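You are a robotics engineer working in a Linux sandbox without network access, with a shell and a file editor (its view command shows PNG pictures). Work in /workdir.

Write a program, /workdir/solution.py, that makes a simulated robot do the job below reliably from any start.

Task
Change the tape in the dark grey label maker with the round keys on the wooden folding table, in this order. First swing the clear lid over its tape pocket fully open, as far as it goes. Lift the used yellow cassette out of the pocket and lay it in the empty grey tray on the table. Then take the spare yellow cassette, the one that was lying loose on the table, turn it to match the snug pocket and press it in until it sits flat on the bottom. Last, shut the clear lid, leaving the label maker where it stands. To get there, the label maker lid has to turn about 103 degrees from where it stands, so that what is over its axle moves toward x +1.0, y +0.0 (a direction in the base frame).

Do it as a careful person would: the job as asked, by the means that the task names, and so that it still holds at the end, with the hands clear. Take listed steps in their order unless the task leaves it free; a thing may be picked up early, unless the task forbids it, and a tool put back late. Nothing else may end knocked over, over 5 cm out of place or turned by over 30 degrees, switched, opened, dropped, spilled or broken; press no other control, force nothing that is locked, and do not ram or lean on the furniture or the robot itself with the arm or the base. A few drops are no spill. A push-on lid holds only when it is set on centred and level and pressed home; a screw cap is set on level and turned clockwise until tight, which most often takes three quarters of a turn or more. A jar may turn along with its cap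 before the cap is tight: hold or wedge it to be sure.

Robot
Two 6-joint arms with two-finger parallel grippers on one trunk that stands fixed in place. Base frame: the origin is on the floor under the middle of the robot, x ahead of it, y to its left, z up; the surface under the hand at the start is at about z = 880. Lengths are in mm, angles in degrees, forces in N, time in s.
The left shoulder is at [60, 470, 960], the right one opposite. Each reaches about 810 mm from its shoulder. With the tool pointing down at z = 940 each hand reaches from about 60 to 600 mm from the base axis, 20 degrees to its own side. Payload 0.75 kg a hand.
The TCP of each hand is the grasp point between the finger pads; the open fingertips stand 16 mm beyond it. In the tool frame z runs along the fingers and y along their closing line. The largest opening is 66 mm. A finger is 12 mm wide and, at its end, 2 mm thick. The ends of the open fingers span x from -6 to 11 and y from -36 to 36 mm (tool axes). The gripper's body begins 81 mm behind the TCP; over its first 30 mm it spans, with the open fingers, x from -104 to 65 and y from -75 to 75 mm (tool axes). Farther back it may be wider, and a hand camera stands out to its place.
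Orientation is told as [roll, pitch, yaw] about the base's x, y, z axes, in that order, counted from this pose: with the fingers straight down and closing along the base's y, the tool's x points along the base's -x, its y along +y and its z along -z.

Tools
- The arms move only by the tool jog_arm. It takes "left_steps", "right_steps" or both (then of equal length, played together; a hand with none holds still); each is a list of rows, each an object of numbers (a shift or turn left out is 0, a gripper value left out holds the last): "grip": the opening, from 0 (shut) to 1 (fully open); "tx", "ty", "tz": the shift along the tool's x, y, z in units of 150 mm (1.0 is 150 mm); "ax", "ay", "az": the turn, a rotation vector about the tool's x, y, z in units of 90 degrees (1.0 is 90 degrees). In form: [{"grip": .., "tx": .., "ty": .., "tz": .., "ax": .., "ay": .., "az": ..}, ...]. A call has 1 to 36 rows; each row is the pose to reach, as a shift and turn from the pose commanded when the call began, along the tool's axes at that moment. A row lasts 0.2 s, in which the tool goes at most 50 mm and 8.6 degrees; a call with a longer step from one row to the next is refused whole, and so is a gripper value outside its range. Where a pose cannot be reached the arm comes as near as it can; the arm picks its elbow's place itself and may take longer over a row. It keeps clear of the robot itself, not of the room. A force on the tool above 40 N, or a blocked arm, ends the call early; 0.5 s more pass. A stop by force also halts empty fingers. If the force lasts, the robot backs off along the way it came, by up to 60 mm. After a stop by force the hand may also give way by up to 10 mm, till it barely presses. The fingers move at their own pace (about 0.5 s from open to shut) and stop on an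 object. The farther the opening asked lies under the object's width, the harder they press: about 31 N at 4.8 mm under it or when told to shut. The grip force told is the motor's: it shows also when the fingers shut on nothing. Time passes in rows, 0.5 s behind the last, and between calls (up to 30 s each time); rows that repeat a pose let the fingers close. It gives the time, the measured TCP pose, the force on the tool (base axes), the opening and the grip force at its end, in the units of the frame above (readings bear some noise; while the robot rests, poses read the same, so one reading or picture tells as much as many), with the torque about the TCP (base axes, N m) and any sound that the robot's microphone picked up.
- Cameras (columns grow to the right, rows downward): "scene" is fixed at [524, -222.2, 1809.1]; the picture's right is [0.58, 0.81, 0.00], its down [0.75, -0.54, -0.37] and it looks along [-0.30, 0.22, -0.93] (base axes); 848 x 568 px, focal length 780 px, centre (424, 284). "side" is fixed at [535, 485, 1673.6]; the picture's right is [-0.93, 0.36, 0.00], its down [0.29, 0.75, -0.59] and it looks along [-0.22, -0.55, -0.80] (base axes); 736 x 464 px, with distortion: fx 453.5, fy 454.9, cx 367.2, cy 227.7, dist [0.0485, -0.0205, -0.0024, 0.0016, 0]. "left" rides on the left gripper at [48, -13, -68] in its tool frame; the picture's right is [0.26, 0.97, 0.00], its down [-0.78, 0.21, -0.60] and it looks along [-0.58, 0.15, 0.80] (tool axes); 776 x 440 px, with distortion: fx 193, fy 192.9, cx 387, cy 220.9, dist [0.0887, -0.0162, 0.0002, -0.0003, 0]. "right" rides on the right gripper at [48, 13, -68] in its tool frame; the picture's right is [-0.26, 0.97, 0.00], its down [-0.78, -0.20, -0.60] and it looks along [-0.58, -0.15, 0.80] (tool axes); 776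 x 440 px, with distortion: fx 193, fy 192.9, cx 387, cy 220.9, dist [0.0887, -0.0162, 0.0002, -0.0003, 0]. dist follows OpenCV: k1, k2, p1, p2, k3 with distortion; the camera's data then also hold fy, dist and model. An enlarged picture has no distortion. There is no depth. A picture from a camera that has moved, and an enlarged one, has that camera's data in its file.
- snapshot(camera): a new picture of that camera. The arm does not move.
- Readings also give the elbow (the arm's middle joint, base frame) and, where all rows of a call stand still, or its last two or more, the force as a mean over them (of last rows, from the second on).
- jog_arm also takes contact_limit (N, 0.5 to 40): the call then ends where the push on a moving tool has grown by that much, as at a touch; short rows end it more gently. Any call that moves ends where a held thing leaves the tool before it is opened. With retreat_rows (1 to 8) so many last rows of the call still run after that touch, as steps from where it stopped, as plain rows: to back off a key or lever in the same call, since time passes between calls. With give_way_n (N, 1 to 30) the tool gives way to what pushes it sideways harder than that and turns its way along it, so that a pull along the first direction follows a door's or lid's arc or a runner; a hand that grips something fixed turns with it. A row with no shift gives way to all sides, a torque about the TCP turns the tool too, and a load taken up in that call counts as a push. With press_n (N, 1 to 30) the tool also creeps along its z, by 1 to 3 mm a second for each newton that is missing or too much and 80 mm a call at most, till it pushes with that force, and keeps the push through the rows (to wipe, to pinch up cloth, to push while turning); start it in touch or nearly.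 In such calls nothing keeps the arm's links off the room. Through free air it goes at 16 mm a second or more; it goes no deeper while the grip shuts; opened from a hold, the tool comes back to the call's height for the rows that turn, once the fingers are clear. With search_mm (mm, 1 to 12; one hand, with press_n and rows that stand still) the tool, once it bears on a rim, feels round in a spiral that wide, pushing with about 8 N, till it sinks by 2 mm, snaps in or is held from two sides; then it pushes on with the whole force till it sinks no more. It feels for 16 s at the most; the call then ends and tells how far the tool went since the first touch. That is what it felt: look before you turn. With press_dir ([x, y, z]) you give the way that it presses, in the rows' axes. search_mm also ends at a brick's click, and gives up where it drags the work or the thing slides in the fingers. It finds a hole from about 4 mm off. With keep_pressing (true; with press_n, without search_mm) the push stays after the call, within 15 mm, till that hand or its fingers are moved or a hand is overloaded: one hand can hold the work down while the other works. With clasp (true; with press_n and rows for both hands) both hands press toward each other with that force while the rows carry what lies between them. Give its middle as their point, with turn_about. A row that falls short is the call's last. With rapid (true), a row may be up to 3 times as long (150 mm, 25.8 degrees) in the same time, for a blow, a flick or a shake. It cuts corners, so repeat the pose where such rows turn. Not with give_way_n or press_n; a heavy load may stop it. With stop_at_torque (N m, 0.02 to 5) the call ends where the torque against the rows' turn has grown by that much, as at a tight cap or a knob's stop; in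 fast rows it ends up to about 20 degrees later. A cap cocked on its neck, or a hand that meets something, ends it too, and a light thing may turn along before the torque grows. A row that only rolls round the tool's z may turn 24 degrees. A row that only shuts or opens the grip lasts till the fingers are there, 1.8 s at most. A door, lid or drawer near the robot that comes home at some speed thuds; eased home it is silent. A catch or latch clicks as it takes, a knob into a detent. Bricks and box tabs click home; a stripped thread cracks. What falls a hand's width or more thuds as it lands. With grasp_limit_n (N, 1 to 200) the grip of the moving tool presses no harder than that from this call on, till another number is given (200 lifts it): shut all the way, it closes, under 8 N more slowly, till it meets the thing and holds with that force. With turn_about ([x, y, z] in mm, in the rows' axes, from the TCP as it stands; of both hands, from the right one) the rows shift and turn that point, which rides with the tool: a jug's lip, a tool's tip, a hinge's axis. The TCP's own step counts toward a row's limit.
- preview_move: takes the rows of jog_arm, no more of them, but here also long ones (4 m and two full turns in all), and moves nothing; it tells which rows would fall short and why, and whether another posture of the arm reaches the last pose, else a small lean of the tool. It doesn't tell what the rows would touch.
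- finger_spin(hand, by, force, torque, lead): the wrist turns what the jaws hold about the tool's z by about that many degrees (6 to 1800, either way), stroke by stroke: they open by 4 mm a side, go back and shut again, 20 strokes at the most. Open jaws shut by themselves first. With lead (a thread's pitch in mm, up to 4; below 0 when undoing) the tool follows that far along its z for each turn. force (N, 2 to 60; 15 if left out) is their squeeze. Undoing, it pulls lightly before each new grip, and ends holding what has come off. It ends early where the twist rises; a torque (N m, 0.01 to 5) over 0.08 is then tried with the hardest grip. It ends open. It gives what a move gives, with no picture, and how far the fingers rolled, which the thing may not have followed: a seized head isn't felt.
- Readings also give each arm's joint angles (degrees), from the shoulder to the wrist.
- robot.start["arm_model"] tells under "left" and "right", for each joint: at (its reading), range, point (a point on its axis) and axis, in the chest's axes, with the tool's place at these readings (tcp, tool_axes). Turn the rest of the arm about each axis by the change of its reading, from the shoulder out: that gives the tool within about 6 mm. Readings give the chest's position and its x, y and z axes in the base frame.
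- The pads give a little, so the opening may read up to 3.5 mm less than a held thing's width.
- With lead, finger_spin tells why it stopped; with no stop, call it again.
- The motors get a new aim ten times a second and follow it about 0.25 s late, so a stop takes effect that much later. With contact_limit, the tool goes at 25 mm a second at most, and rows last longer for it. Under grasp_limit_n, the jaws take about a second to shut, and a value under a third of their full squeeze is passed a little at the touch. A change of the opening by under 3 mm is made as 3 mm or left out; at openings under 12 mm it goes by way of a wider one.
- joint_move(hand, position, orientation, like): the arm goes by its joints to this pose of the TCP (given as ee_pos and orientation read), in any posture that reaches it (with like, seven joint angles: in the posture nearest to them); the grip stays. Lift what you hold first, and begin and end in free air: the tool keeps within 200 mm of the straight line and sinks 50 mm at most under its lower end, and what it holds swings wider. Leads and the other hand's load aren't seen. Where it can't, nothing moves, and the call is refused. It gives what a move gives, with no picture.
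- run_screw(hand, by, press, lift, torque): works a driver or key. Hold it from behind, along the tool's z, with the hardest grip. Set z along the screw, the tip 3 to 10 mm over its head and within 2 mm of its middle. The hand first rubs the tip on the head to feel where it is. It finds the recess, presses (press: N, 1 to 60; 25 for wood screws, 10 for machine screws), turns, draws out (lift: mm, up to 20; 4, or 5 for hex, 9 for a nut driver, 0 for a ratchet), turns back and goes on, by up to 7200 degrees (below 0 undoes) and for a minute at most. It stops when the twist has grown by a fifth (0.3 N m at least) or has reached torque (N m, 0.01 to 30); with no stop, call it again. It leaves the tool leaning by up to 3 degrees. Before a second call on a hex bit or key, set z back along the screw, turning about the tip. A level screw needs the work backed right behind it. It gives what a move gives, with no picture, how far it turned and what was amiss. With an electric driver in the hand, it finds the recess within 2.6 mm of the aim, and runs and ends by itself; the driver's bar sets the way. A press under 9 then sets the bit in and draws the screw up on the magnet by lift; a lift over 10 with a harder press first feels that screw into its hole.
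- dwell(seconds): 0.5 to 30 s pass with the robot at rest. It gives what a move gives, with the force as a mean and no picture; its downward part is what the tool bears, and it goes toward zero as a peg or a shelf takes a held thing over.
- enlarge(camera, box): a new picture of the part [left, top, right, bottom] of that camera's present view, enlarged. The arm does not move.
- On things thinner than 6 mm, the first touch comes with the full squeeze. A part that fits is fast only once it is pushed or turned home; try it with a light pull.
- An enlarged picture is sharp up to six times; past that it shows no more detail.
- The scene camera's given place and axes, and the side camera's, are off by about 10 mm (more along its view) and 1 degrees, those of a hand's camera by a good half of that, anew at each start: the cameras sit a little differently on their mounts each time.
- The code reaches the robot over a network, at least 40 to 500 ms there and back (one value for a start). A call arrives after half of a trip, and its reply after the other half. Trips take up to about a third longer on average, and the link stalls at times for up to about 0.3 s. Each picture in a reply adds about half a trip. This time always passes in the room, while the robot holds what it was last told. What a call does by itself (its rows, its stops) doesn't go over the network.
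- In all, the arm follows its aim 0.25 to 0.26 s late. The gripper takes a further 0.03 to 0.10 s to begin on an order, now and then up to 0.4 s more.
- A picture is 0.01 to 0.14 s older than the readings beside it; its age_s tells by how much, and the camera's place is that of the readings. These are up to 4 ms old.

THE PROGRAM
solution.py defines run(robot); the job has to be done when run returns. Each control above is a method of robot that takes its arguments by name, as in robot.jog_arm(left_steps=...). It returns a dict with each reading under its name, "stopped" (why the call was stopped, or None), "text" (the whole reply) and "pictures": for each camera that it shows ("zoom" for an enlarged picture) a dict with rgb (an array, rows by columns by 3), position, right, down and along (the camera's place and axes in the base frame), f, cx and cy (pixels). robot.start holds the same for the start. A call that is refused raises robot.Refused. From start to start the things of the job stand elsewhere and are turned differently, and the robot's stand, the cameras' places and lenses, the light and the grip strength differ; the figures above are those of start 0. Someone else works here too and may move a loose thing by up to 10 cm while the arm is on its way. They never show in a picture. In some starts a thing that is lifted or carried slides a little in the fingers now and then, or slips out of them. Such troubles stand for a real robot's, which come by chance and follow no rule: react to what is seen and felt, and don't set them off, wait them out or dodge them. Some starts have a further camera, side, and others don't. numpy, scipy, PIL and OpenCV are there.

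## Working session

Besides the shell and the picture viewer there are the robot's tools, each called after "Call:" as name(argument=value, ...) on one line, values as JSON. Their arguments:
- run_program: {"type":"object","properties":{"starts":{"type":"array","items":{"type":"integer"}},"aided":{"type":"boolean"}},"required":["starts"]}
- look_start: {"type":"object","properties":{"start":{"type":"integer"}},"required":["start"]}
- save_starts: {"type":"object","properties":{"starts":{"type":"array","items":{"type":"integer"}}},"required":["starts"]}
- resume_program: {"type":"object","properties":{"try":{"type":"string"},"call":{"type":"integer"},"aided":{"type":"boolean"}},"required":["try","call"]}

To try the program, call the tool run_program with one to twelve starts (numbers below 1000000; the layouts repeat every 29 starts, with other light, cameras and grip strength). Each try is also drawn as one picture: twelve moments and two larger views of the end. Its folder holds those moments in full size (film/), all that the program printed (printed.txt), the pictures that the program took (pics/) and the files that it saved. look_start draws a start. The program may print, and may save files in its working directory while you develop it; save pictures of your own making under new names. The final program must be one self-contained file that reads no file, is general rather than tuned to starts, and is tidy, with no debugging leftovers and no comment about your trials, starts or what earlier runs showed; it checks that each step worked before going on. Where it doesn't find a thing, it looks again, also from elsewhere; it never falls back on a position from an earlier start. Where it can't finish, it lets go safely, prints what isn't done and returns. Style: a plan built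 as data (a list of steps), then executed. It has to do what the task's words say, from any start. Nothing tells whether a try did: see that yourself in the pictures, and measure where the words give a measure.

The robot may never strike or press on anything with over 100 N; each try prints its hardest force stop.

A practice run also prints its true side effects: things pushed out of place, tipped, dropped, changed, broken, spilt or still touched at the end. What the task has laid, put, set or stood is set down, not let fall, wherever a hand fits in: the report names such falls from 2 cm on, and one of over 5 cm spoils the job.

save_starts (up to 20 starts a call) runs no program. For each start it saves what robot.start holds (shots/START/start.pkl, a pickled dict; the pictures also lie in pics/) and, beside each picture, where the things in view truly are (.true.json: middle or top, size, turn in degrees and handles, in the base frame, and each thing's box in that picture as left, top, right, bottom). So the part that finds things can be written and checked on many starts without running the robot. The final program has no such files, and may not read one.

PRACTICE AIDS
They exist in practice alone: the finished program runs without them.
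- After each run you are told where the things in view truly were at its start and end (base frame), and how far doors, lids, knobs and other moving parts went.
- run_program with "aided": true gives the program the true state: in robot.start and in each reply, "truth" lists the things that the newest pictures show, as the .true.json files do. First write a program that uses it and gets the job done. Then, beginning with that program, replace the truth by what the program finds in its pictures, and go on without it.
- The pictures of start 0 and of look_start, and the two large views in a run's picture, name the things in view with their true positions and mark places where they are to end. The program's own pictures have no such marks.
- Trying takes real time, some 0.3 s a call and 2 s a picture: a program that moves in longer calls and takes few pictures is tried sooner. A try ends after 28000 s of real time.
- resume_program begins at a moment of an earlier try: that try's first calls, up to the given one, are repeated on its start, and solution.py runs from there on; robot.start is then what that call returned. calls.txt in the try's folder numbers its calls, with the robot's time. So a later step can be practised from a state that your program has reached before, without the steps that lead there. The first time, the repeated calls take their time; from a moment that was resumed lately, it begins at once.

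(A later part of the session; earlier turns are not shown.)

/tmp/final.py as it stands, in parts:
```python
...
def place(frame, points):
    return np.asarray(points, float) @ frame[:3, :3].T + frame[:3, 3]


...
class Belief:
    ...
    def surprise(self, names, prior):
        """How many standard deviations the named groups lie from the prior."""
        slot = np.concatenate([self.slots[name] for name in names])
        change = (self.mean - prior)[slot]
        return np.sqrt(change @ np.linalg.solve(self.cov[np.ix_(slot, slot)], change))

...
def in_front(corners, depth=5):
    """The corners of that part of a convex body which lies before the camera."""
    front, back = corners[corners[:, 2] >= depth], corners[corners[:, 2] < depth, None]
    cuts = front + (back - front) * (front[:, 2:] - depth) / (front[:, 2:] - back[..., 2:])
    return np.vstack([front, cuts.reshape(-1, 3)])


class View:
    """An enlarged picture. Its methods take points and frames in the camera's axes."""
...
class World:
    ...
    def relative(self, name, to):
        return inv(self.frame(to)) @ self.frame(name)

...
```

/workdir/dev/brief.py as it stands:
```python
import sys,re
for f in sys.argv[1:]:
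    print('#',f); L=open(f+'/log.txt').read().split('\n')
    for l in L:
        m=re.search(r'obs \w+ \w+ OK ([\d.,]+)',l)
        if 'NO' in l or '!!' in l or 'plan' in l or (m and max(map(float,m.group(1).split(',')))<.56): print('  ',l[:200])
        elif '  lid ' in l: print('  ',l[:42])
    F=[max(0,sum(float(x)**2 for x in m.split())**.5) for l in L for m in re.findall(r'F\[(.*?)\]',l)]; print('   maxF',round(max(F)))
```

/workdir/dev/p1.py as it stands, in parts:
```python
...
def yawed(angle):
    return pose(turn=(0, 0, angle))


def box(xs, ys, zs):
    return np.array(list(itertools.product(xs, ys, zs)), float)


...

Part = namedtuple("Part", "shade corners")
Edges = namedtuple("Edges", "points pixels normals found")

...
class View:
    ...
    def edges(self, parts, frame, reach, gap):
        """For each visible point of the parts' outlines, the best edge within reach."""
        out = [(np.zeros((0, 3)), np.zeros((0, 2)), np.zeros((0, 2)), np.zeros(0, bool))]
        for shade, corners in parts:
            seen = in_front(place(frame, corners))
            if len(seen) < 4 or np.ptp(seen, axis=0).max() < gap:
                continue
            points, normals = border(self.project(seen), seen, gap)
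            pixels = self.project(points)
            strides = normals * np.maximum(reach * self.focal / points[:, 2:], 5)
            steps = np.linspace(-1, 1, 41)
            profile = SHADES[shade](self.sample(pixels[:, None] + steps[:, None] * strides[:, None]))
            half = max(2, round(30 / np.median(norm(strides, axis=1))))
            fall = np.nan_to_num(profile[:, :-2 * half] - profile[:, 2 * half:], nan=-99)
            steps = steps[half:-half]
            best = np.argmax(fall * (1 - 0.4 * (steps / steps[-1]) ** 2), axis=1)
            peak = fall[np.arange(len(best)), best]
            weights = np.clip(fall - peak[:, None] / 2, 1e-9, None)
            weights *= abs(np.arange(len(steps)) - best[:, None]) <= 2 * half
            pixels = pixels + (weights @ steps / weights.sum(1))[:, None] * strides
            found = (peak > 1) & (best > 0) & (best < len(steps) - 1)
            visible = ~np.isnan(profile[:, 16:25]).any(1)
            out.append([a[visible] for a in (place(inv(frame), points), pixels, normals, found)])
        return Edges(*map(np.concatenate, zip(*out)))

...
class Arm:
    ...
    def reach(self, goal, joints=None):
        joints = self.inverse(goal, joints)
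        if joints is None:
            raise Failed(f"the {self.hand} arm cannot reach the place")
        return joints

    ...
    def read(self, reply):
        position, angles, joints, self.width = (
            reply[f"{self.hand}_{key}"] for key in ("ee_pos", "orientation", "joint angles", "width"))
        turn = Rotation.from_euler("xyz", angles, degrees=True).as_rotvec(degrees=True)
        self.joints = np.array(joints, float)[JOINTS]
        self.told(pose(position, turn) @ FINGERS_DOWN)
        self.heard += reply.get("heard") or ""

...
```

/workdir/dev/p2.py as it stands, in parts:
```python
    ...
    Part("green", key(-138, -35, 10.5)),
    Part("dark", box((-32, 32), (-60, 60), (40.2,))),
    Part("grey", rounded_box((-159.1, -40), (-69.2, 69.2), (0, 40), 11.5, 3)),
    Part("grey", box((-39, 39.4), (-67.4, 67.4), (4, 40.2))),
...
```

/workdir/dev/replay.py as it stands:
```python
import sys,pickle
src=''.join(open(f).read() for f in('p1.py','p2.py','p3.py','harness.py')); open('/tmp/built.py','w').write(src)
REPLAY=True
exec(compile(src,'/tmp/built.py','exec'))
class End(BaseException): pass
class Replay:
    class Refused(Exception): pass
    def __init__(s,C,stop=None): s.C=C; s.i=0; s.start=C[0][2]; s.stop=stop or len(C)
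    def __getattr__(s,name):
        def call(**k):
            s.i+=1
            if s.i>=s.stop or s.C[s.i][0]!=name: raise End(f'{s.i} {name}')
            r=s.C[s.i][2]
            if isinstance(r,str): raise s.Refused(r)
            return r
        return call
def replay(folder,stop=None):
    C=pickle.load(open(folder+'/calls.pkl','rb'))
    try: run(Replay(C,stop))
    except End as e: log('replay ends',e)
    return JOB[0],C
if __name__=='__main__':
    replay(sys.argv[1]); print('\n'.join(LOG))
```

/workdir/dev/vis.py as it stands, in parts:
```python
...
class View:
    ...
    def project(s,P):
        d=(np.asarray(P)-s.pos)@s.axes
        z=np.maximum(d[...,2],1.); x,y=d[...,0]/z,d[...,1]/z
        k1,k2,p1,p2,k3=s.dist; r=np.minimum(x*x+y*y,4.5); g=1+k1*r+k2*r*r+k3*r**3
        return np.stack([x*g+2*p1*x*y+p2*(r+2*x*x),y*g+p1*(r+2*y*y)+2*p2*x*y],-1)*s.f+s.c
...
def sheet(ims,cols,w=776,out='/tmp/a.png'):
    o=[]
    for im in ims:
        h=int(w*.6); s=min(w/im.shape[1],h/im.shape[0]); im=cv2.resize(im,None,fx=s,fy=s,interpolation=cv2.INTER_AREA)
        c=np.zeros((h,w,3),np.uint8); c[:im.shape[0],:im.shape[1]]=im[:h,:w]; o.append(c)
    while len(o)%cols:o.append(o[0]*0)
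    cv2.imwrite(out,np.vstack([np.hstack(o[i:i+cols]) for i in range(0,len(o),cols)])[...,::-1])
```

```bash
cd /workdir/dev && cp final_v1.py ../solution.py; sed -n 1,50p ../runs/020_start22/log.txt | cut -c1-190; echo; python brief.py ../runs/020_start24; sed -n '/lay the used/,/put the spare/p' ../runs/020_start24/log.txt | grep -E "obs|plan" | cut -c1-150; grep -n enlarge ../runs/019_start24/calls.txt | awk -F: '{printf "%s ", $1}'; ls ../runs/019_start24/pics/*zoom.png | xargs -n1 basename | cut -c1-3 | tr '\n' ' '
```

```text
== find the label maker, the tray and the spare cassette
0 lift_off l [ 292.9  194.4 1083.3]  w66.0 F[ 0.  1. -0.]  | lid -0 bay [460,50,896] -90 t0 U[460,50,905] -90 t0 S[379,285,889] 21 t0
1 swing_to l [ 171.1  267.3 1086.2] e[ 1.1 -2.7 -3.8] w66.0 F[  3. -10.   8.]  
2 swing_to r [ 170.3 -268.  1086.1] e[ 0.3  2.  -3.9] w66.0 F[ 3. 10.  8.]  
3 swing_to l [ 169.9  268.  1085.1] e[-0.1 -2.  -4.9] w66.0 F[ 4. -9.  6.]  
4 grip l [ 170.2  268.1 1085.3]  w30.3 F[ 2. -6.  2.]  
5   obs left left OK 0.69 [ 169.8  267.8 1101.8] -0.1 t14.5 
6 grip l [ 170.2  268.3 1085.3]  w66.0 F[ 2. -7.  2.]  
7   obs left left OK 0.84 [ 169.8  268.  1101.8] -0.1 t14.5 
8 swing_to r [ 169.8 -268.8 1085.1] e[-0.2  1.2 -4.9] w66.0 F[3. 7. 6.]  
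9 grip r [ 169.6 -268.6 1085.4]  w30.3 F[2. 4. 0.]  
10   obs right right OK 0.71 [ 168.6 -268.4 1101.6] 0.2 t14.6 
11 grip r [ 169.5 -268.6 1085.5]  w66.0 F[ 2.  3. -1.]  
12   obs right right OK 0.83 [ 168.5 -268.4 1101.8] -0.2 t14.7 
14   obs scene maker OK 0.81 [461.8  49.3 880.2] 0.2 t0.0 
16   obs scene tray OK 0.92 [ 365.4 -233.3  880.3] 71.0 t0.1 
18   obs scene spare OK 0.99 [374.7 276.6 880. ] -68.2 t0.1 
== swing the lid fully open
19   obs scene maker OK 0.85 [456.8  39.8 880.3] 0.3 t0.1 
20 grip r [-289.3 -307.6  204.4]  w0.0 F[0. 4. 1.]  
21 swing_to r [-103.5  -73.3  130.1] e[ -4.7  -3.7 -10.3] w0.0 F[-10. -14.  -3.]  
22   obs right maker NO 0.40,0.40,0.41,0.41,0.18,0.19,0.20 [456.8  39.8 880.3] 0.3 t0.1 
22   obs right maker NO 0.40,0.40,0.40,0.40,0.16,0.21,0.21 [456.8  39.8 880.3] 0.3 t0.1 
23 swing_to r [-287.7 -304.4  205. ] e[ 0.8  4.2 -4.1] w0.0 F[ 4. 10.  7.]  
24   obs scene maker OK 0.85 [456.8  38.8 880.4] 0.3 t0.1 
25   lid scene None | lid -0 bay [460,50,896] -90 t0 U[460,50,905] -90 t0 S[379,285,889] 21 t0
26   obs side maker OK 0.58,0.58,0.58,0.58,0.21,0.23,0.17 [460.3  44.3 879.8] 0.3 t0.2 
27   lid side None | lid -0 bay [460,50,896] -90 t0 U[460,50,905] -90 t0 S[379,285,889] 21 t0
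28   obs scene maker OK 0.85 [460.4  43.6 879.8] 0.4 t0.2 
29   obs scene maker OK 0.86 [460.4  43.3 879.8] 0.4 t0.2 
30   lid scene None | lid -0 bay [460,50,896] -90 t0 U[460,50,905] -90 t0 S[379,285,889] 21 t0
31   obs side maker OK 0.59,0.59,0.59,0.59,0.59,0.59,0.21 [460.6  43.5 879.7] 0.3 t0.2 
32   lid side None | lid -0 bay [460,50,896] -90 t0 U[460,50,905] -90 t0 S[379,285,889] 21 t0
33 grip l [-289.9  227.2  205.5]  w0.0 F[ 2. -5.  3.]  
34 swing_to l [ 81.  100.6 141.9] e[-4.5  0.6 -9. ] w0.0 F[-18.   7.  -3.]  
35   obs left maker OK 0.58,0.58,0.58,0.58,0.24,0.30,0.16 [459.8  50.2 879.4] 0.2 t0.2 
36 move l [ 86.6  43.8 110. ] e[ 0.5  0.3 -1.2] w0.0 F[-20.  10.  -3.]  
37 move l [-29.5  48.   56.7] e[ 0.8 -0.   0.4] w0.0 F[-12.  11.  -2.]  
38 move l [-29.9  48.   68. ] e[-0.4  0.  -0.7] w0.0 F[  1.   0. -10.]  
39 move l [-44.8  72.4 132.9] e[-1.8  0.3 -1.8] w0.0 F[ 15. -11.   1.]  
40 swing_to l [-289.1  216.2  205.2] e[ 0.7 -4.  -4.2] w0.0 F[  4. -11.   6.]  
41 swing_to r [-102.5  -73.5  130.7] e[-3.9 -3.7 -9.6] w0.0 F[ -9. -12.  -3.]  
42   obs right maker OK 0.41,0.60,0.58,0.41,0.19,0.17,0.21 [461.6  48.8 878.8] 0.5 t0.2 
43 move r [-64.2 -20.4  63.1] e[-0.2 -0.4 -2.4] w0.0 F[-10. -14.  -1.]  
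44   obs right maker OK 0.74 [465.7  53.3 878.2] 1.1 t0.1 
45 move r [-65.4 -21.   42.5] e[-1.3 -1.  -2. ] w0.0 F[1. 3. 6.]  
46 move r [-63.6 -19.9  44.3] e[ 0.4  0.1 -0.2] w0.0 F[-12. -15.  -1.]  
47 press r [-60.5 -18.2  41.6]  w0.0 F[ 7.  8. 25.]  | lid -0 bay [461,51,896] -90 t0 U[460,51,905] -90 t0 S[379,285,889] 21 t0
48 grip l [-289.4  219.4  205.9]  w32.0 F[ 0. -8.  3.] other[ 6.  8. 25.]  
49 swing_to l [-36.8  32.5 146.4] e[-4.5  2.  -8.7] w32.0 F[-14.   9.  -3.] other[ 5.  7. 24.]  | lid -0 bay [461,51,896] -90 t0 U[461,51,905] -90 t0 S[379,285,889] 21 t0

# ../runs/020_start24
   58   lid scene 104.85010224332109 | lid 10
   60   obs scene used OK 0.52,0.52,0.00,0.25,0.25,0.00,0.00 [459.7  52.  897.2] -2.0 t0.1 
     plan left cost 0.5 head 0 lean 27 spin 0 maker [-195.  -50.    0.] 0
     plan right cost 0.7 head 0 lean 27 spin 0 tray [0. 0. 4.] -120
     plan left cost 2.9 head 0 lean 27 spin 0 maker [ 0.  0. 16.] 0
   166   lid scene None | lid -0 bay [460,49,
   168   lid side None | lid -0 bay [460,49,8
   maxF 26
59   obs scene tray OK 0.72 [ 339.2 -256.6  881.3] 75.2 t0.1 
60   obs scene used OK 0.52,0.52,0.00,0.25,0.25,0.00,0.00 [459.7  52.  897.2] -2.0 t0.1 
  plan left cost 0.5 head 0 lean 27 spin 0 maker [-195.  -50.    0.] 0
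64   obs left maker OK 0.75 [460.9  51.1 882.6] -0.5 t0.1 
65   obs left used OK 1.00 [459.7  50.4 898.6] -0.8 t0.1 
67   obs left maker OK 0.69,0.14,0.00,0.15,0.11,0.69 [460.3  51.4 882.6] -0.5 t0.1 
68   obs left used OK 1.00 [459.6  50.6 898.6] -0.8 t0.1 
78   obs left used OK 0.79 [457.   48.7 931.9] -0.2 t1.6 hold [ 0.5  0.1 -0.5] [ 0.3 -1.4 -0.4]
80   obs left maker OK 0.78 [460.1  51.5 882.6] -0.5 t0.1 
81   obs left used OK 0.89 [261.3   5.8 939. ] -0.4 t1.3 hold [-0.4 -0.1 -0.1] [ 0.3 -0.7 -0.3]
84   obs left used OK 0.99 [265.    2.7 910.4] -0.3 t0.5 hold [-0.6 -0.1  0. ] [-0.  -0.2 -0.6]
90   obs scene tray OK 0.75 [ 340.6 -258.2  882.5] 75.5 t0.1 
91   obs scene used OK 0.82 [264.5   3.2 882.7] -1.3 t0.1 
  plan right cost 0.7 head 0 lean 27 spin 0 tray [0. 0. 4.] -120
94   obs right maker OK 0.17,0.75 [461.6  51.8 881.9] -0.4 t0.1 
95   obs right used OK 0.98 [266.4   2.2 881.9] -1.0 t0.1 
97   obs right maker OK 0.74 [462.   52.3 881.9] -0.5 t0.1 
98   obs right used OK 0.89 [266.5   2.3 881.9] -1.0 t0.1 
103   obs right used OK 0.99 [265.4   2.7 915.9] -0.4 t0.4 hold [-0.   0.1 -1.4] [ 0.  -0.3 -0.4]
105   obs right tray OK 0.97 [ 344.2 -257.5  881.5] 76.0 t0.1 
106   obs right used OK 0.86 [ 339.5 -258.4  924.8] -44.3 t0.8 hold [-0.1  0.2 -1.4] [ 0.3 -0.3 -0.2]
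108   obs right used OK 0.89 [ 343.  -256.7  913.8] -44.5 t0.3 hold [-0.1  0.2 -1.3] [ 0.3 -0.4 -0.1]
114   obs scene tray OK 0.72 [ 343.6 -258.7  881.4] 76.1 t0.1 
115   obs scene used OK 0.94 [ 343.4 -257.7  885.4] -43.2 t0.0 
5 7 10 12 13 14 15 16 17 18 19 22 24 30 32 58 59 60 61 62 65 66 68 69 74 76 77 79 85 86 89 90 92 93 96 97 98 99 100 101 103 105 111 113 114 118 124 125 126 127 129 131 136 138 139 141 147 148 151 153 158 159 162 164 167 174 175 176 177 006 008 012 014 015 016 017 018 019 021 022 026 028 036 038 072 073 074 075 076 080 081 084 085 091 094 095 097 104 105 109 110 113 114 117 118 119 120 121 123 125 128 134 137 138 142 149 150 151 152 154 157 162 165 166 168 175 176 179 181 187 188 191 193 197 205 206 207 208 
```

```bash
cd /workdir && head -3 runs/019_start24/calls.txt; sed -n 88,108p runs/019_start24/calls.txt | tr '\n' ';'; echo; cd dev; cat > vp.py <<'EOF'
import sys,cv2,numpy as np
from PIL import Image
from vis import sheet
ims=[]
for n in sys.argv[4:]:
    im=np.array(Image.open(f'{sys.argv[1]}/pics/{int(n):03d}_zoom.png').convert('RGB')); cv2.putText(im,n,(5,25),0,.9,(255,0,0),2); ims.append(im)
sheet(ims,int(sys.argv[2]),int(sys.argv[3]))
EOF
python vp.py ../runs/019_start24 4 420 104 105 109 110 113 114 117 118 119 120 121 123 125 128
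```

```text
1 1.6 s joint_move
2 3.5 s joint_move
3 4.5 s joint_move
88 137.5 s joint_move;89 137.7 s enlarge;90 138.3 s enlarge;91 141.2 s jog_arm;92 141.4 s enlarge;93 141.9 s enlarge;94 145.1 s jog_arm;95 146.9 s joint_move;96 147.2 s enlarge;97 147.5 s enlarge;98 147.9 s enlarge;99 148.4 s enlarge;100 148.8 s enlarge;101 149.2 s enlarge;102 156.3 s joint_move;103 156.5 s enlarge;104 159.4 s jog_arm;105 159.7 s enlarge;106 161.2 s jog_arm;107 162.3 s jog_arm;108 164.1 s jog_arm;
```

View /tmp/a.png

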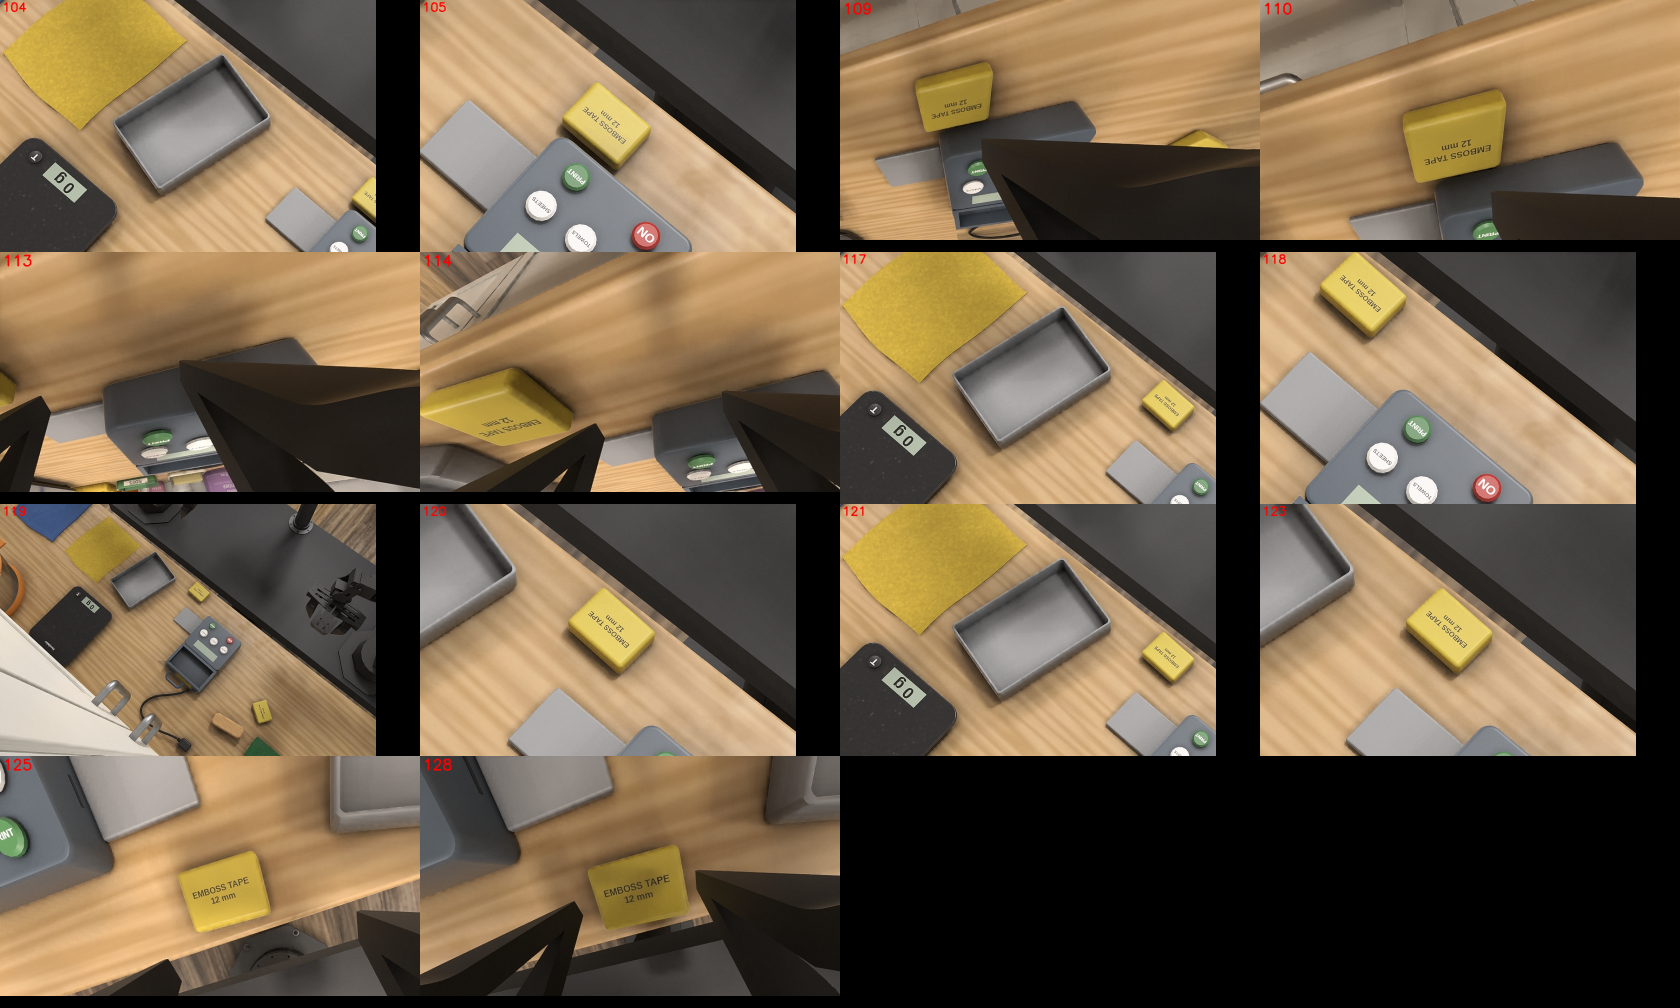

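```bash
cd /workdir/dev && cat > ov.py <<'EOF'
# overlay the fits tried at one call of a replayed run: ov.py folder call
import replay as R, sys, cv2, numpy as np, io, contextlib
from vis import sheet
n=int(sys.argv[2]); ims=[]
W=R.World; al=W.align
def draw(w,view,name,parts,im,col):
    F=w.relative(name,view.camera+' camera')
    for _,c in parts:
        s=R.in_front(R.place(F,c))
        if len(s)>3: cv2.polylines(im,[cv2.convexHull(np.int32(view.project(s)))],True,col,1)
def align(w,view,name,parts,names,prior,reaches,gap):
    here=len(R.REC.calls)-1==n
    if here:
        im=np.nan_to_num(view.rgb).astype(np.uint8).copy(); draw(w,view,name,parts,im,(0,0,255))
    r=al(w,view,name,parts,names,prior,reaches,gap)
    if here:
        draw(w,view,name,parts,im,(255,0,0)); cv2.putText(im,f'{r[0]:.2f} s{w.belief.surprise(names,prior):.1f}',(5,25),0,.9,(255,0,0),2); ims.append(im)
        print(round(r[0],2), w.belief[view.camera] if view.camera in w.arms else '', w.belief[name])
    return r
W.align=align
R.replay(sys.argv[1],n+1)
sheet(ims[:6],3,620)
EOF
python ov.py ../runs/020_start22 22 2>&1 | head -20; cp /tmp/a.png /tmp/b.png; python ov.py ../runs/020_start22 42 2>&1 | head
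```

```text
0.4 [ 0.3 -1.  -0.9  0.2  2.4 -1.5] [-15.5 -11.4   0.2  -0.    0.1  -0.5]
0.4 [ 0.3 -1.  -0.9  0.2  2.4 -1.5] [-15.5 -11.4   0.2  -0.    0.1  -0.6]
0.41 [ 0.3 -1.  -0.8  0.4  2.1 -1.6] [-15.8 -10.8   0.2  -0.    0.1  -0.7]
0.41 [ 0.3 -1.  -0.8  0.2  2.3 -1.5] [-15.5 -11.2   0.2  -0.    0.1  -0.6]
0.18 [ 1.3 -1.6 -0.2  4.8  3.5 -2.4] [-11.1  -7.9   0.2  -0.    0.   -1.7]
0.19 [ 2.  -0.6  0.5  2.6  0.6 -4.2] [ -8.1 -11.    0.2  -0.1   0.1  -1.6]
0.2 [ 1.3  1.  -3.   0.2  2.3 -1.4] [-18.4 -35.3   0.1   0.    0.1   0.5]
0.4 [ 0.1 -0.9 -0.9 -0.4  2.1 -0.3] [-10.6 -14.2   0.1   0.    0.1  -1.8]
0.4 [ 0.1 -0.9 -0.9 -0.4  2.1 -0.3] [-10.6 -14.3   0.1   0.    0.1  -1.8]
0.4 [ 0.1 -0.7 -0.7 -0.7  1.  -0.5] [ -7.2 -14.8   0.2  -0.    0.1  -3.1]
0.4 [ 0.1 -0.9 -0.9 -0.5  2.2 -0.4] [-10.6 -14.8   0.1   0.    0.1  -1.5]
0.16 [ 0.4 -0.5 -0.2 -0.   0.2 -0.5] [ 20.8 -10.    0.2  -0.    0.1   0.1]
0.21 [ 0.4 -0.2 -0.1  2.4 -0.4  0.5] [ 13.1 -19.1   0.2  -0.1   0.1  -8.9]
0.21 [ 0.3 -0.8 -1.2 -0.5  2.7 -0.8] [-13.9 -53.    0.1   0.    0.1  -0.7]
swing the lid fully open: the right hand does not see the maker where it was
swing the lid fully open: the right hand does not see the maker where it was
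swing the lid fully open: not done yet
0.41 [ 0.6  0.1 -1.4  0.5  0.9 -1.7] [-14.7  -3.8   0.2  -0.1   0.2  -0.8]
0.6 [ 1.  -0.3 -0.7 -1.7 -0.4 -1.8] [-9.4 -2.2  0.2 -0.1  0.1  0.5]
0.58 [ 0.9 -0.3 -0.8 -1.3 -0.2 -1.9] [-10.4  -2.4   0.2  -0.1   0.1   0.2]
0.41 [ 0.6  0.1 -1.4  0.5  1.  -1.7] [-14.7  -3.8   0.2  -0.1   0.2  -0.8]
0.19 [ 1.8 -0.8 -1.2  4.5  4.  -2.8] [-13.7  -2.9   0.2  -0.1   0.1  -1.4]
0.17 [-0.6 -1.9  0.  -0.6  4.9 -1.4] [-14.3   3.2   0.2  -0.    0.1  -1.5]
0.21 [ 2.4 -0.3 -0.1  4.3  0.7 -4.4] [-14.6  -0.8   0.2  -0.1   0.1  -2.3]
```

View /tmp/b.png

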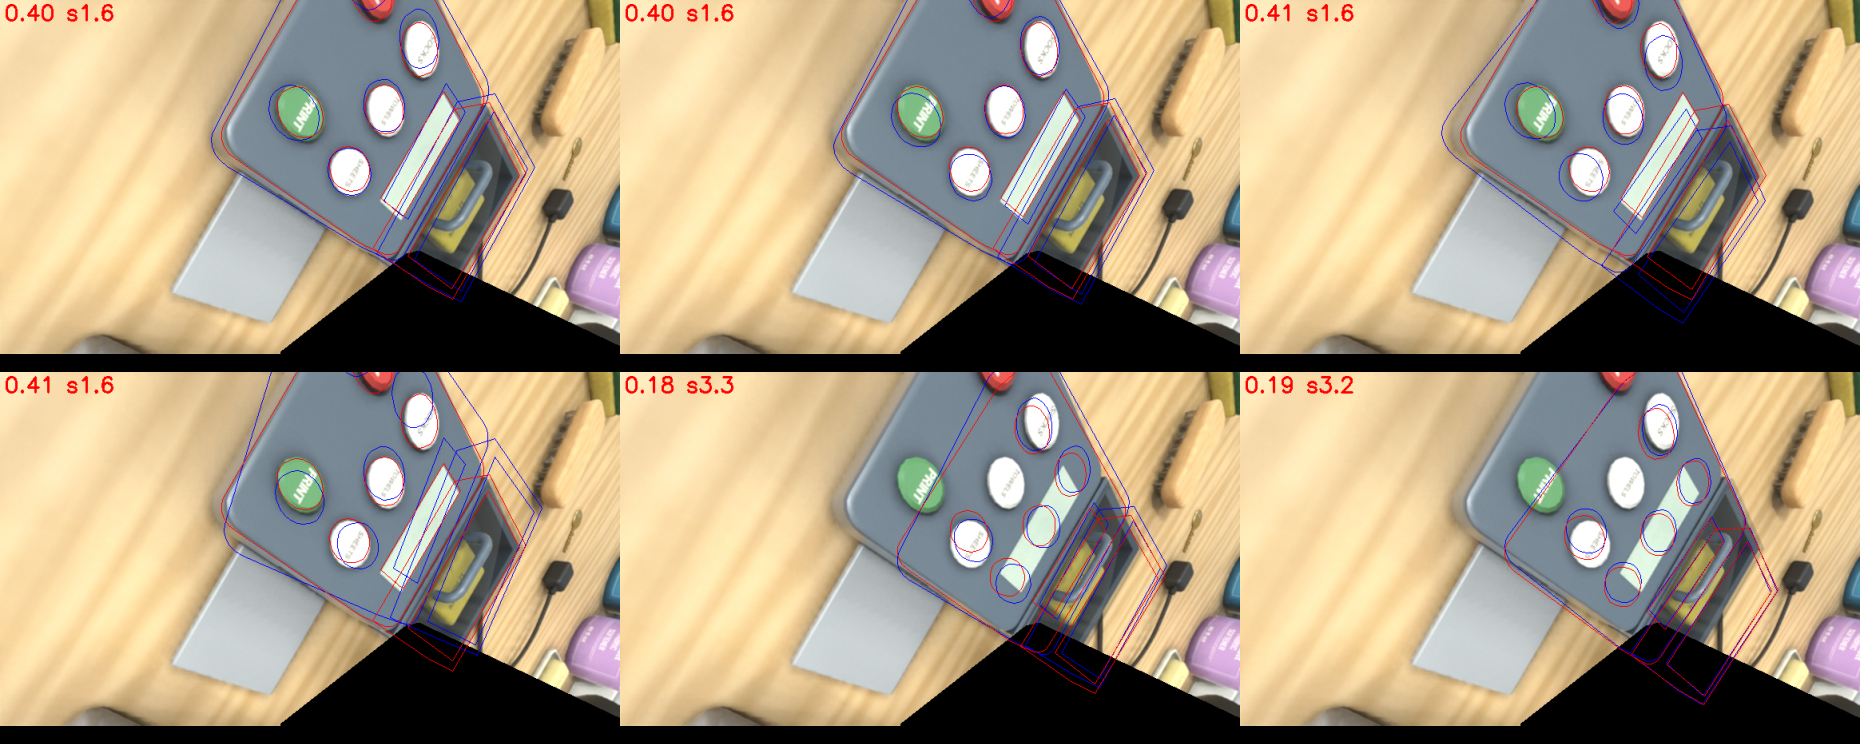

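View /tmp/a.png

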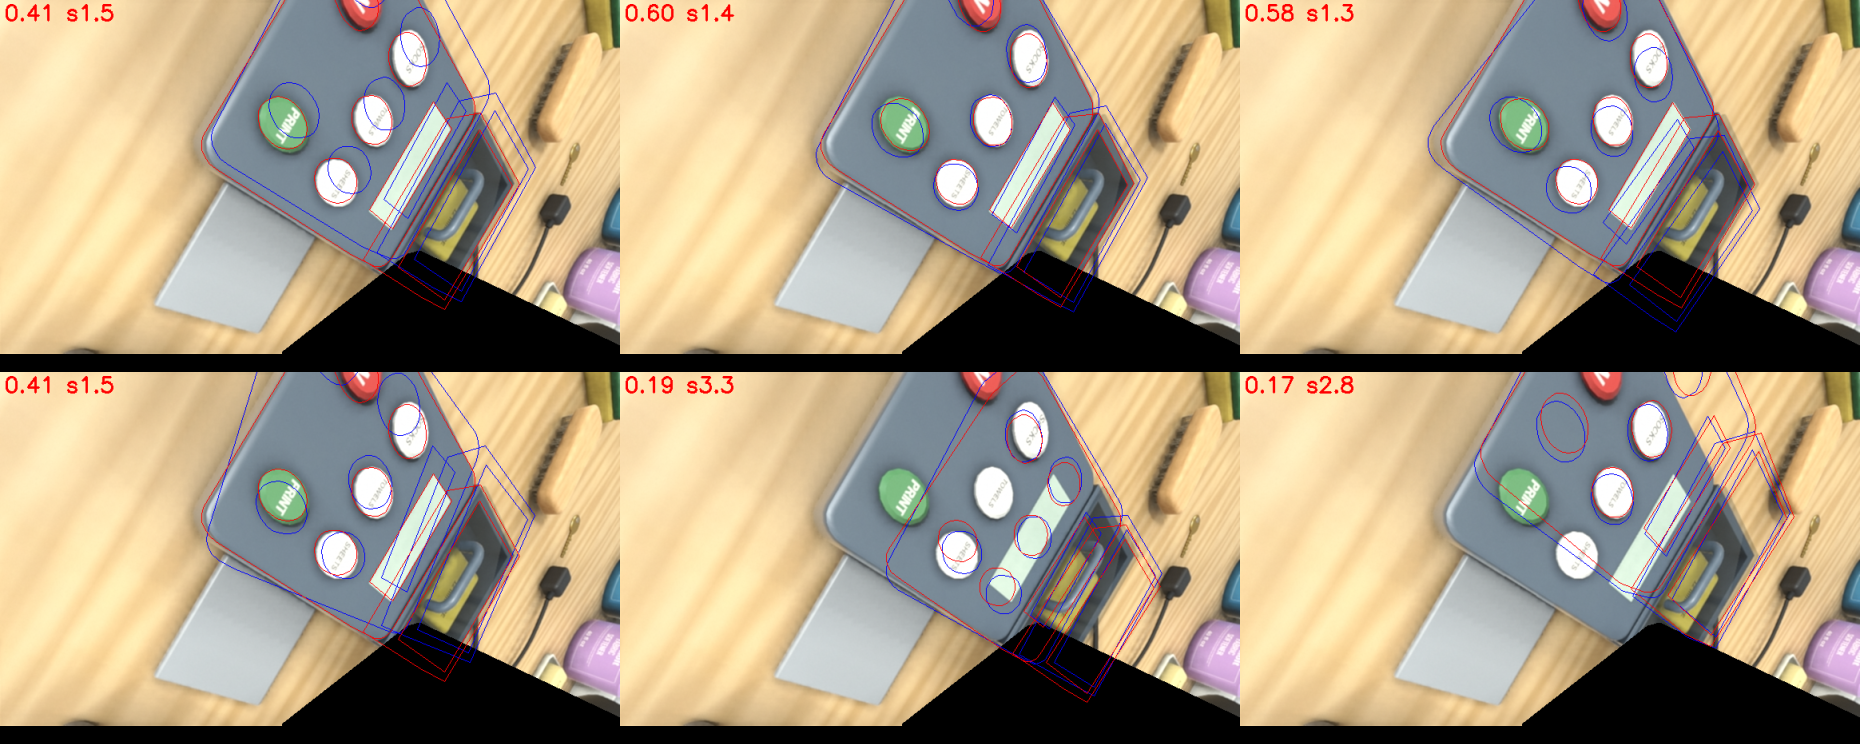

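```bash
cd /workdir/dev && cat > tvar.py <<'EOF'
# shares of maker fits under variants of the coarse passes, on replayed runs
import replay as R, sys, numpy as np, io, contextlib, copy, pickle
W=R.World; ob=W.observe; ed=R.View.edges; al=W.align
MODE=[0]; BEST=[]
def edges(v,parts,frame,reach,gap):
    if parts is R.MAKER:
        m=MODE[0]
        if m==1 and reach>5 or m==2 and reach>3: parts=[p for p in parts if p.shade!='dark']
        if m==3 and reach>5: parts=parts[:6]
        if m==4: parts=parts[:6] if reach>5 else [p for p in parts if p.shade!='dark'] if reach>3 else parts
    return ed(v,parts,frame,reach,gap)
R.View.edges=edges
def align(*a):
    r=al(*a); BEST.append(r[0]); return r
W.align=align
rows=[]
def observe(w,view,name,parts,*a,**k):
    if parts is R.MAKER and view.camera in w.arms:
        mean,cov=w.belief.mean.copy(),w.belief.cov.copy(); out=[]
        for m in (1,2,3,4,0):
            w.belief.mean,w.belief.cov=mean.copy(),cov.copy(); MODE[0]=m; BEST.clear()
            r=ob(w,view,name,parts,*a,**k); out.append((BEST[0],max(BEST)))
        rows.append((F[-12:],len(R.REC.calls)-1,out[-1:]+out[:-1])); return r
    return ob(w,view,name,parts,*a,**k)
W.observe=observe
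for F in sys.argv[2:]:
    with contextlib.redirect_stdout(io.StringIO()): R.replay(F)
    pickle.dump(rows,open(sys.argv[1],'wb'))
EOF
export OMP_NUM_THREADS=1 OPENBLAS_NUM_THREADS=1
timeout 560 python tvar.py /tmp/v1.pkl ../runs/020_start22 ../runs/018_start{32,44,64} ../runs/017_start{15,12,11} ../runs/015_start{38,47} > /tmp/v1.txt 2>&1 &
timeout 560 python tvar.py /tmp/v2.pkl ../runs/020_start24 ../runs/018_start{67,74,87} ../runs/016_start{5,4,58} ../runs/015_start{35,45,33} > /tmp/v2.txt 2>&1 &
wait; head -5 /tmp/v1.txt /tmp/v2.txt; python - <<'EOF'
import pickle,numpy as np
r=pickle.load(open('/tmp/v1.pkl','rb'))+pickle.load(open('/tmp/v2.pkl','rb'))
A=np.array([x[2] for x in r]); print(A.shape); print('first',A[:,:,0].mean(0).round(3),'best',A[:,:,1].mean(0).round(3),'min',A[:,:,1].min(0).round(2))
for x,a in zip(r,A):
    if np.ptp(a[:,1])>.05 or a[:,1].min()<.5: print(x[0],x[1],a[:,0].round(2),a[:,1].round(2))
EOF
```

```text
==> /tmp/v1.txt <==

==> /tmp/v2.txt <==
(176, 5, 2)
first [0.66  0.667 0.668 0.636 0.636] best [0.701 0.703 0.704 0.684 0.684] min [0.35 0.35 0.35 0.   0.  ]
/020_start22 22 [0.4  0.64 0.62 0.64 0.64] [0.41 0.64 0.62 0.64 0.64]
/020_start22 22 [0.4  0.41 0.59 0.64 0.64] [0.4  0.41 0.59 0.64 0.64]
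/020_start22 42 [0.41 0.35 0.35 0.68 0.68] [0.6  0.69 0.69 0.68 0.68]
/018_start32 94 [0.47 0.47 0.47 0.47 0.47] [0.47 0.47 0.47 0.47 0.47]
/018_start44 80 [0.35 0.35 0.35 0.35 0.35] [0.35 0.35 0.35 0.35 0.35]
/018_start44 80 [0.35 0.35 0.35 0.35 0.35] [0.35 0.35 0.35 0.35 0.35]
/020_start24 144 [0.76 0.76 0.76 0.   0.  ] [0.76 0.76 0.76 0.   0.  ]
/018_start67 144 [0.75 0.75 0.75 0.   0.  ] [0.75 0.75 0.75 0.15 0.13]
/018_start87 82 [0.7 0.7 0.7 0.  0. ] [0.7 0.7 0.7 0.  0. ]
/018_start87 98 [0.48 0.48 0.48 0.48 0.48] [0.48 0.48 0.48 0.48 0.48]
/018_start87 146 [0.87 0.87 0.87 0.   0.  ] [0.87 0.87 0.87 0.   0.  ]
/018_start87 152 [0.66 0.67 0.66 0.   0.  ] [0.66 0.67 0.67 0.   0.  ]
```

```bash
cd /workdir/dev && python - <<'EOF'
s=open('p1.py').read()
def rep(s,a,b):
    assert s.count(a)==1,(a,s.count(a)); return s.replace(a,b)
s=rep(s,'''Part = namedtuple("Part", "shade corners")
''','''# A part with a like edge close by is only sought once the fit is within its reach.
Part = namedtuple("Part", "shade corners reach", defaults=[np.inf])
''')
s=rep(s,'''        for shade, corners in parts:
            seen = in_front(place(frame, corners))
            if len(seen) < 4 or np.ptp(seen, axis=0).max() < gap:
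''','''        for shade, corners, widest in parts:
            seen = in_front(place(frame, corners))
            if reach > widest or len(seen) < 4 or np.ptp(seen, axis=0).max() < gap:
''')
s=rep(s,'''            for shade, corners in parts:
                corners = place(frame @ yawed(yaw), corners)
''','''            for shade, corners, _ in parts:
                corners = place(frame @ yawed(yaw), corners)
''')
open('p1.py','w').write(s)
s=open('p2.py').read()
s=rep(s,'''    Part("dark", box((-32, 32), (-60, 60), (40.2,))),
''','''    Part("dark", box((-32, 32), (-60, 60), (40.2,)), reach=3),
''')
open('p2.py','w').write(s)
EOF
grep -n "in parts\|in MAKER" p1.py p2.py p3.py; sed -i 's/for _,c in parts/for _,c,_ in parts/' ov.py
cat > tfirst.py <<'EOF'
import replay as R, sys, io, contextlib, re
for F in sys.argv[1:]:
    with contextlib.redirect_stdout(io.StringIO()): R.replay(F,34)
    print(F[-12:], ' '.join(f"{m.group(1)}{m.group(2)[:2]}-{m.group(3)[0]}:{m.group(4)}{max(map(float,m.group(5).split(','))):.2f}" for l in R.LOG if (m:=re.match(r'(\d+)\s+obs (\w+) (maker|tray|spare) (OK|NO) ([\d.,]+)',l))))
EOF
export OMP_NUM_THREADS=1 OPENBLAS_NUM_THREADS=1
(timeout 500 python tfirst.py ../runs/020_* ../runs/018_* > /tmp/f1.txt 2>&1 &  timeout 500 python tfirst.py ../runs/017_* ../runs/015_start3* > /tmp/f2.txt 2>&1; wait); head -20 /tmp/f1.txt /tmp/f2.txt | cut -c1-200
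```

```text
p1.py:209:        for shade, corners, widest in parts:
p1.py:241:        corners = place(frame, np.vstack([part.corners for part in parts]))
p1.py:248:        maps = {part.shade: SHADES[part.shade](rgb) for part in parts}
p1.py:260:            for shade, corners, _ in parts:
p2.py:181:        corners = place(frame, np.vstack([part.corners for part in parts]))
p3.py:301:        for part in MAKER[-2:]:
==> /tmp/f1.txt <==
/020_start22 14sc-m:OK0.81 16sc-t:OK0.92 18sc-s:OK0.99 19sc-m:OK0.85 22ri-m:OK0.61
/020_start24 14sc-m:OK0.63 16sc-t:OK0.70 18sc-s:OK0.85 19sc-m:OK0.63 22ri-m:OK0.68 24ri-m:OK0.74 30le-m:OK0.71 32le-m:OK0.66
/018_start32 14sc-m:OK0.83 16sc-t:OK0.99 18sc-s:OK0.93 19sc-m:OK0.78 22ri-m:OK0.66 24ri-m:OK0.75 31le-m:OK0.65 33le-m:OK0.66
/018_start44 14sc-m:OK0.65 16sc-t:OK0.62 18sc-s:OK1.00 19sc-m:OK0.64 22ri-m:OK0.72 24ri-m:OK0.75 30le-m:OK0.74 32le-m:OK0.64
/018_start64 14sc-m:OK0.78 16sc-t:OK0.89 18sc-s:OK1.00 19sc-m:OK0.76 22ri-m:OK0.59 24ri-m:OK0.72 29le-m:OK0.71 31le-m:OK0.66
/018_start67 14sc-m:OK0.69 16sc-t:OK0.98 18sc-s:OK0.97 19sc-m:OK0.69 22le-m:OK0.70 24le-m:OK0.80 30ri-m:OK0.67 32ri-m:OK0.66
/018_start74 14sc-m:OK0.67 16sc-t:OK0.84 18sc-s:OK0.99 19sc-m:OK0.66 22ri-m:OK0.75 24ri-m:OK0.74 29le-m:OK0.78 31le-m:OK0.73
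/018_start87 14sc-m:OK0.76 16sc-t:OK0.89 18sc-s:OK0.87 19sc-m:OK0.76 22ri-m:OK0.71 24ri-m:OK0.74 33le-m:OK0.77

==> /tmp/f2.txt <==
/017_start11 14sc-m:OK0.71 16sc-t:OK0.98 18sc-s:OK0.99 19sc-m:OK0.65 22ri-m:OK0.73 24ri-m:OK0.75 29le-m:OK0.69 31le-m:OK0.66
/017_start12 14sc-m:OK0.86 16sc-t:OK0.99 18sc-s:OK0.70 19sc-m:OK0.88 22ri-m:OK0.69 24ri-m:OK0.76 32le-m:OK0.59
/017_start14 14sc-m:OK0.72 16sc-t:OK0.95 18sc-s:OK1.00 19sc-m:OK0.66 22ri-m:OK0.69 24ri-m:OK0.72 29le-m:OK0.71 31le-m:OK0.70
/017_start15 14sc-m:OK0.91 16sc-t:OK0.70 18sc-s:OK0.98 19sc-m:OK0.87 22ri-m:OK0.72 24ri-m:OK0.74 29le-m:OK0.74
/017_start58 14sc-m:OK0.79 16sc-t:OK1.00 18sc-s:OK0.99 19sc-m:OK0.77 22ri-m:OK0.64 24ri-m:OK0.72
s/017_start8 14sc-m:OK0.80 16sc-t:OK0.99 18sc-s:OK0.93 19sc-m:OK0.78 22ri-m:OK0.64 24ri-m:OK0.75 31le-m:OK0.69 33le-m:OK0.64
/015_start33 14sc-m:OK0.67 16sc-t:OK0.78 18sc-s:OK0.97 19sc-m:OK0.67 22ri-m:OK0.69 24ri-m:OK0.72 30le-m:OK0.66 32le-m:OK0.69
/015_start35 14sc-m:OK0.67 16sc-t:OK1.00 18sc-s:OK0.94 19sc-m:OK0.66 22ri-m:OK0.70 24ri-m:OK0.76 30le-m:OK0.68 32le-m:OK0.65
/015_start38 14sc-m:OK0.64 16sc-t:OK0.85 18sc-s:OK0.83 19sc-m:OK0.63 22le-m:OK0.71 24le-m:OK0.79 30ri-m:OK0.70 32ri-m:OK0.63
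```

```bash
cd /workdir/dev && cat p1.py p2.py p3.py > ../solution.py && cp ../solution.py final_v2.py; python -c "
print([(29*k+l,l) for k,l in zip((40,77,123,205,311,466,590,712,845,903,1111,1500),(13,17,19,7,10,14,16,2,18,1,12,11))])"
```

```text
[(1173, 13), (2250, 17), (3586, 19), (5952, 7), (9029, 10), (13528, 14), (17126, 16), (20650, 2), (24523, 18), (26188, 1), (32231, 12), (43511, 11)]
```

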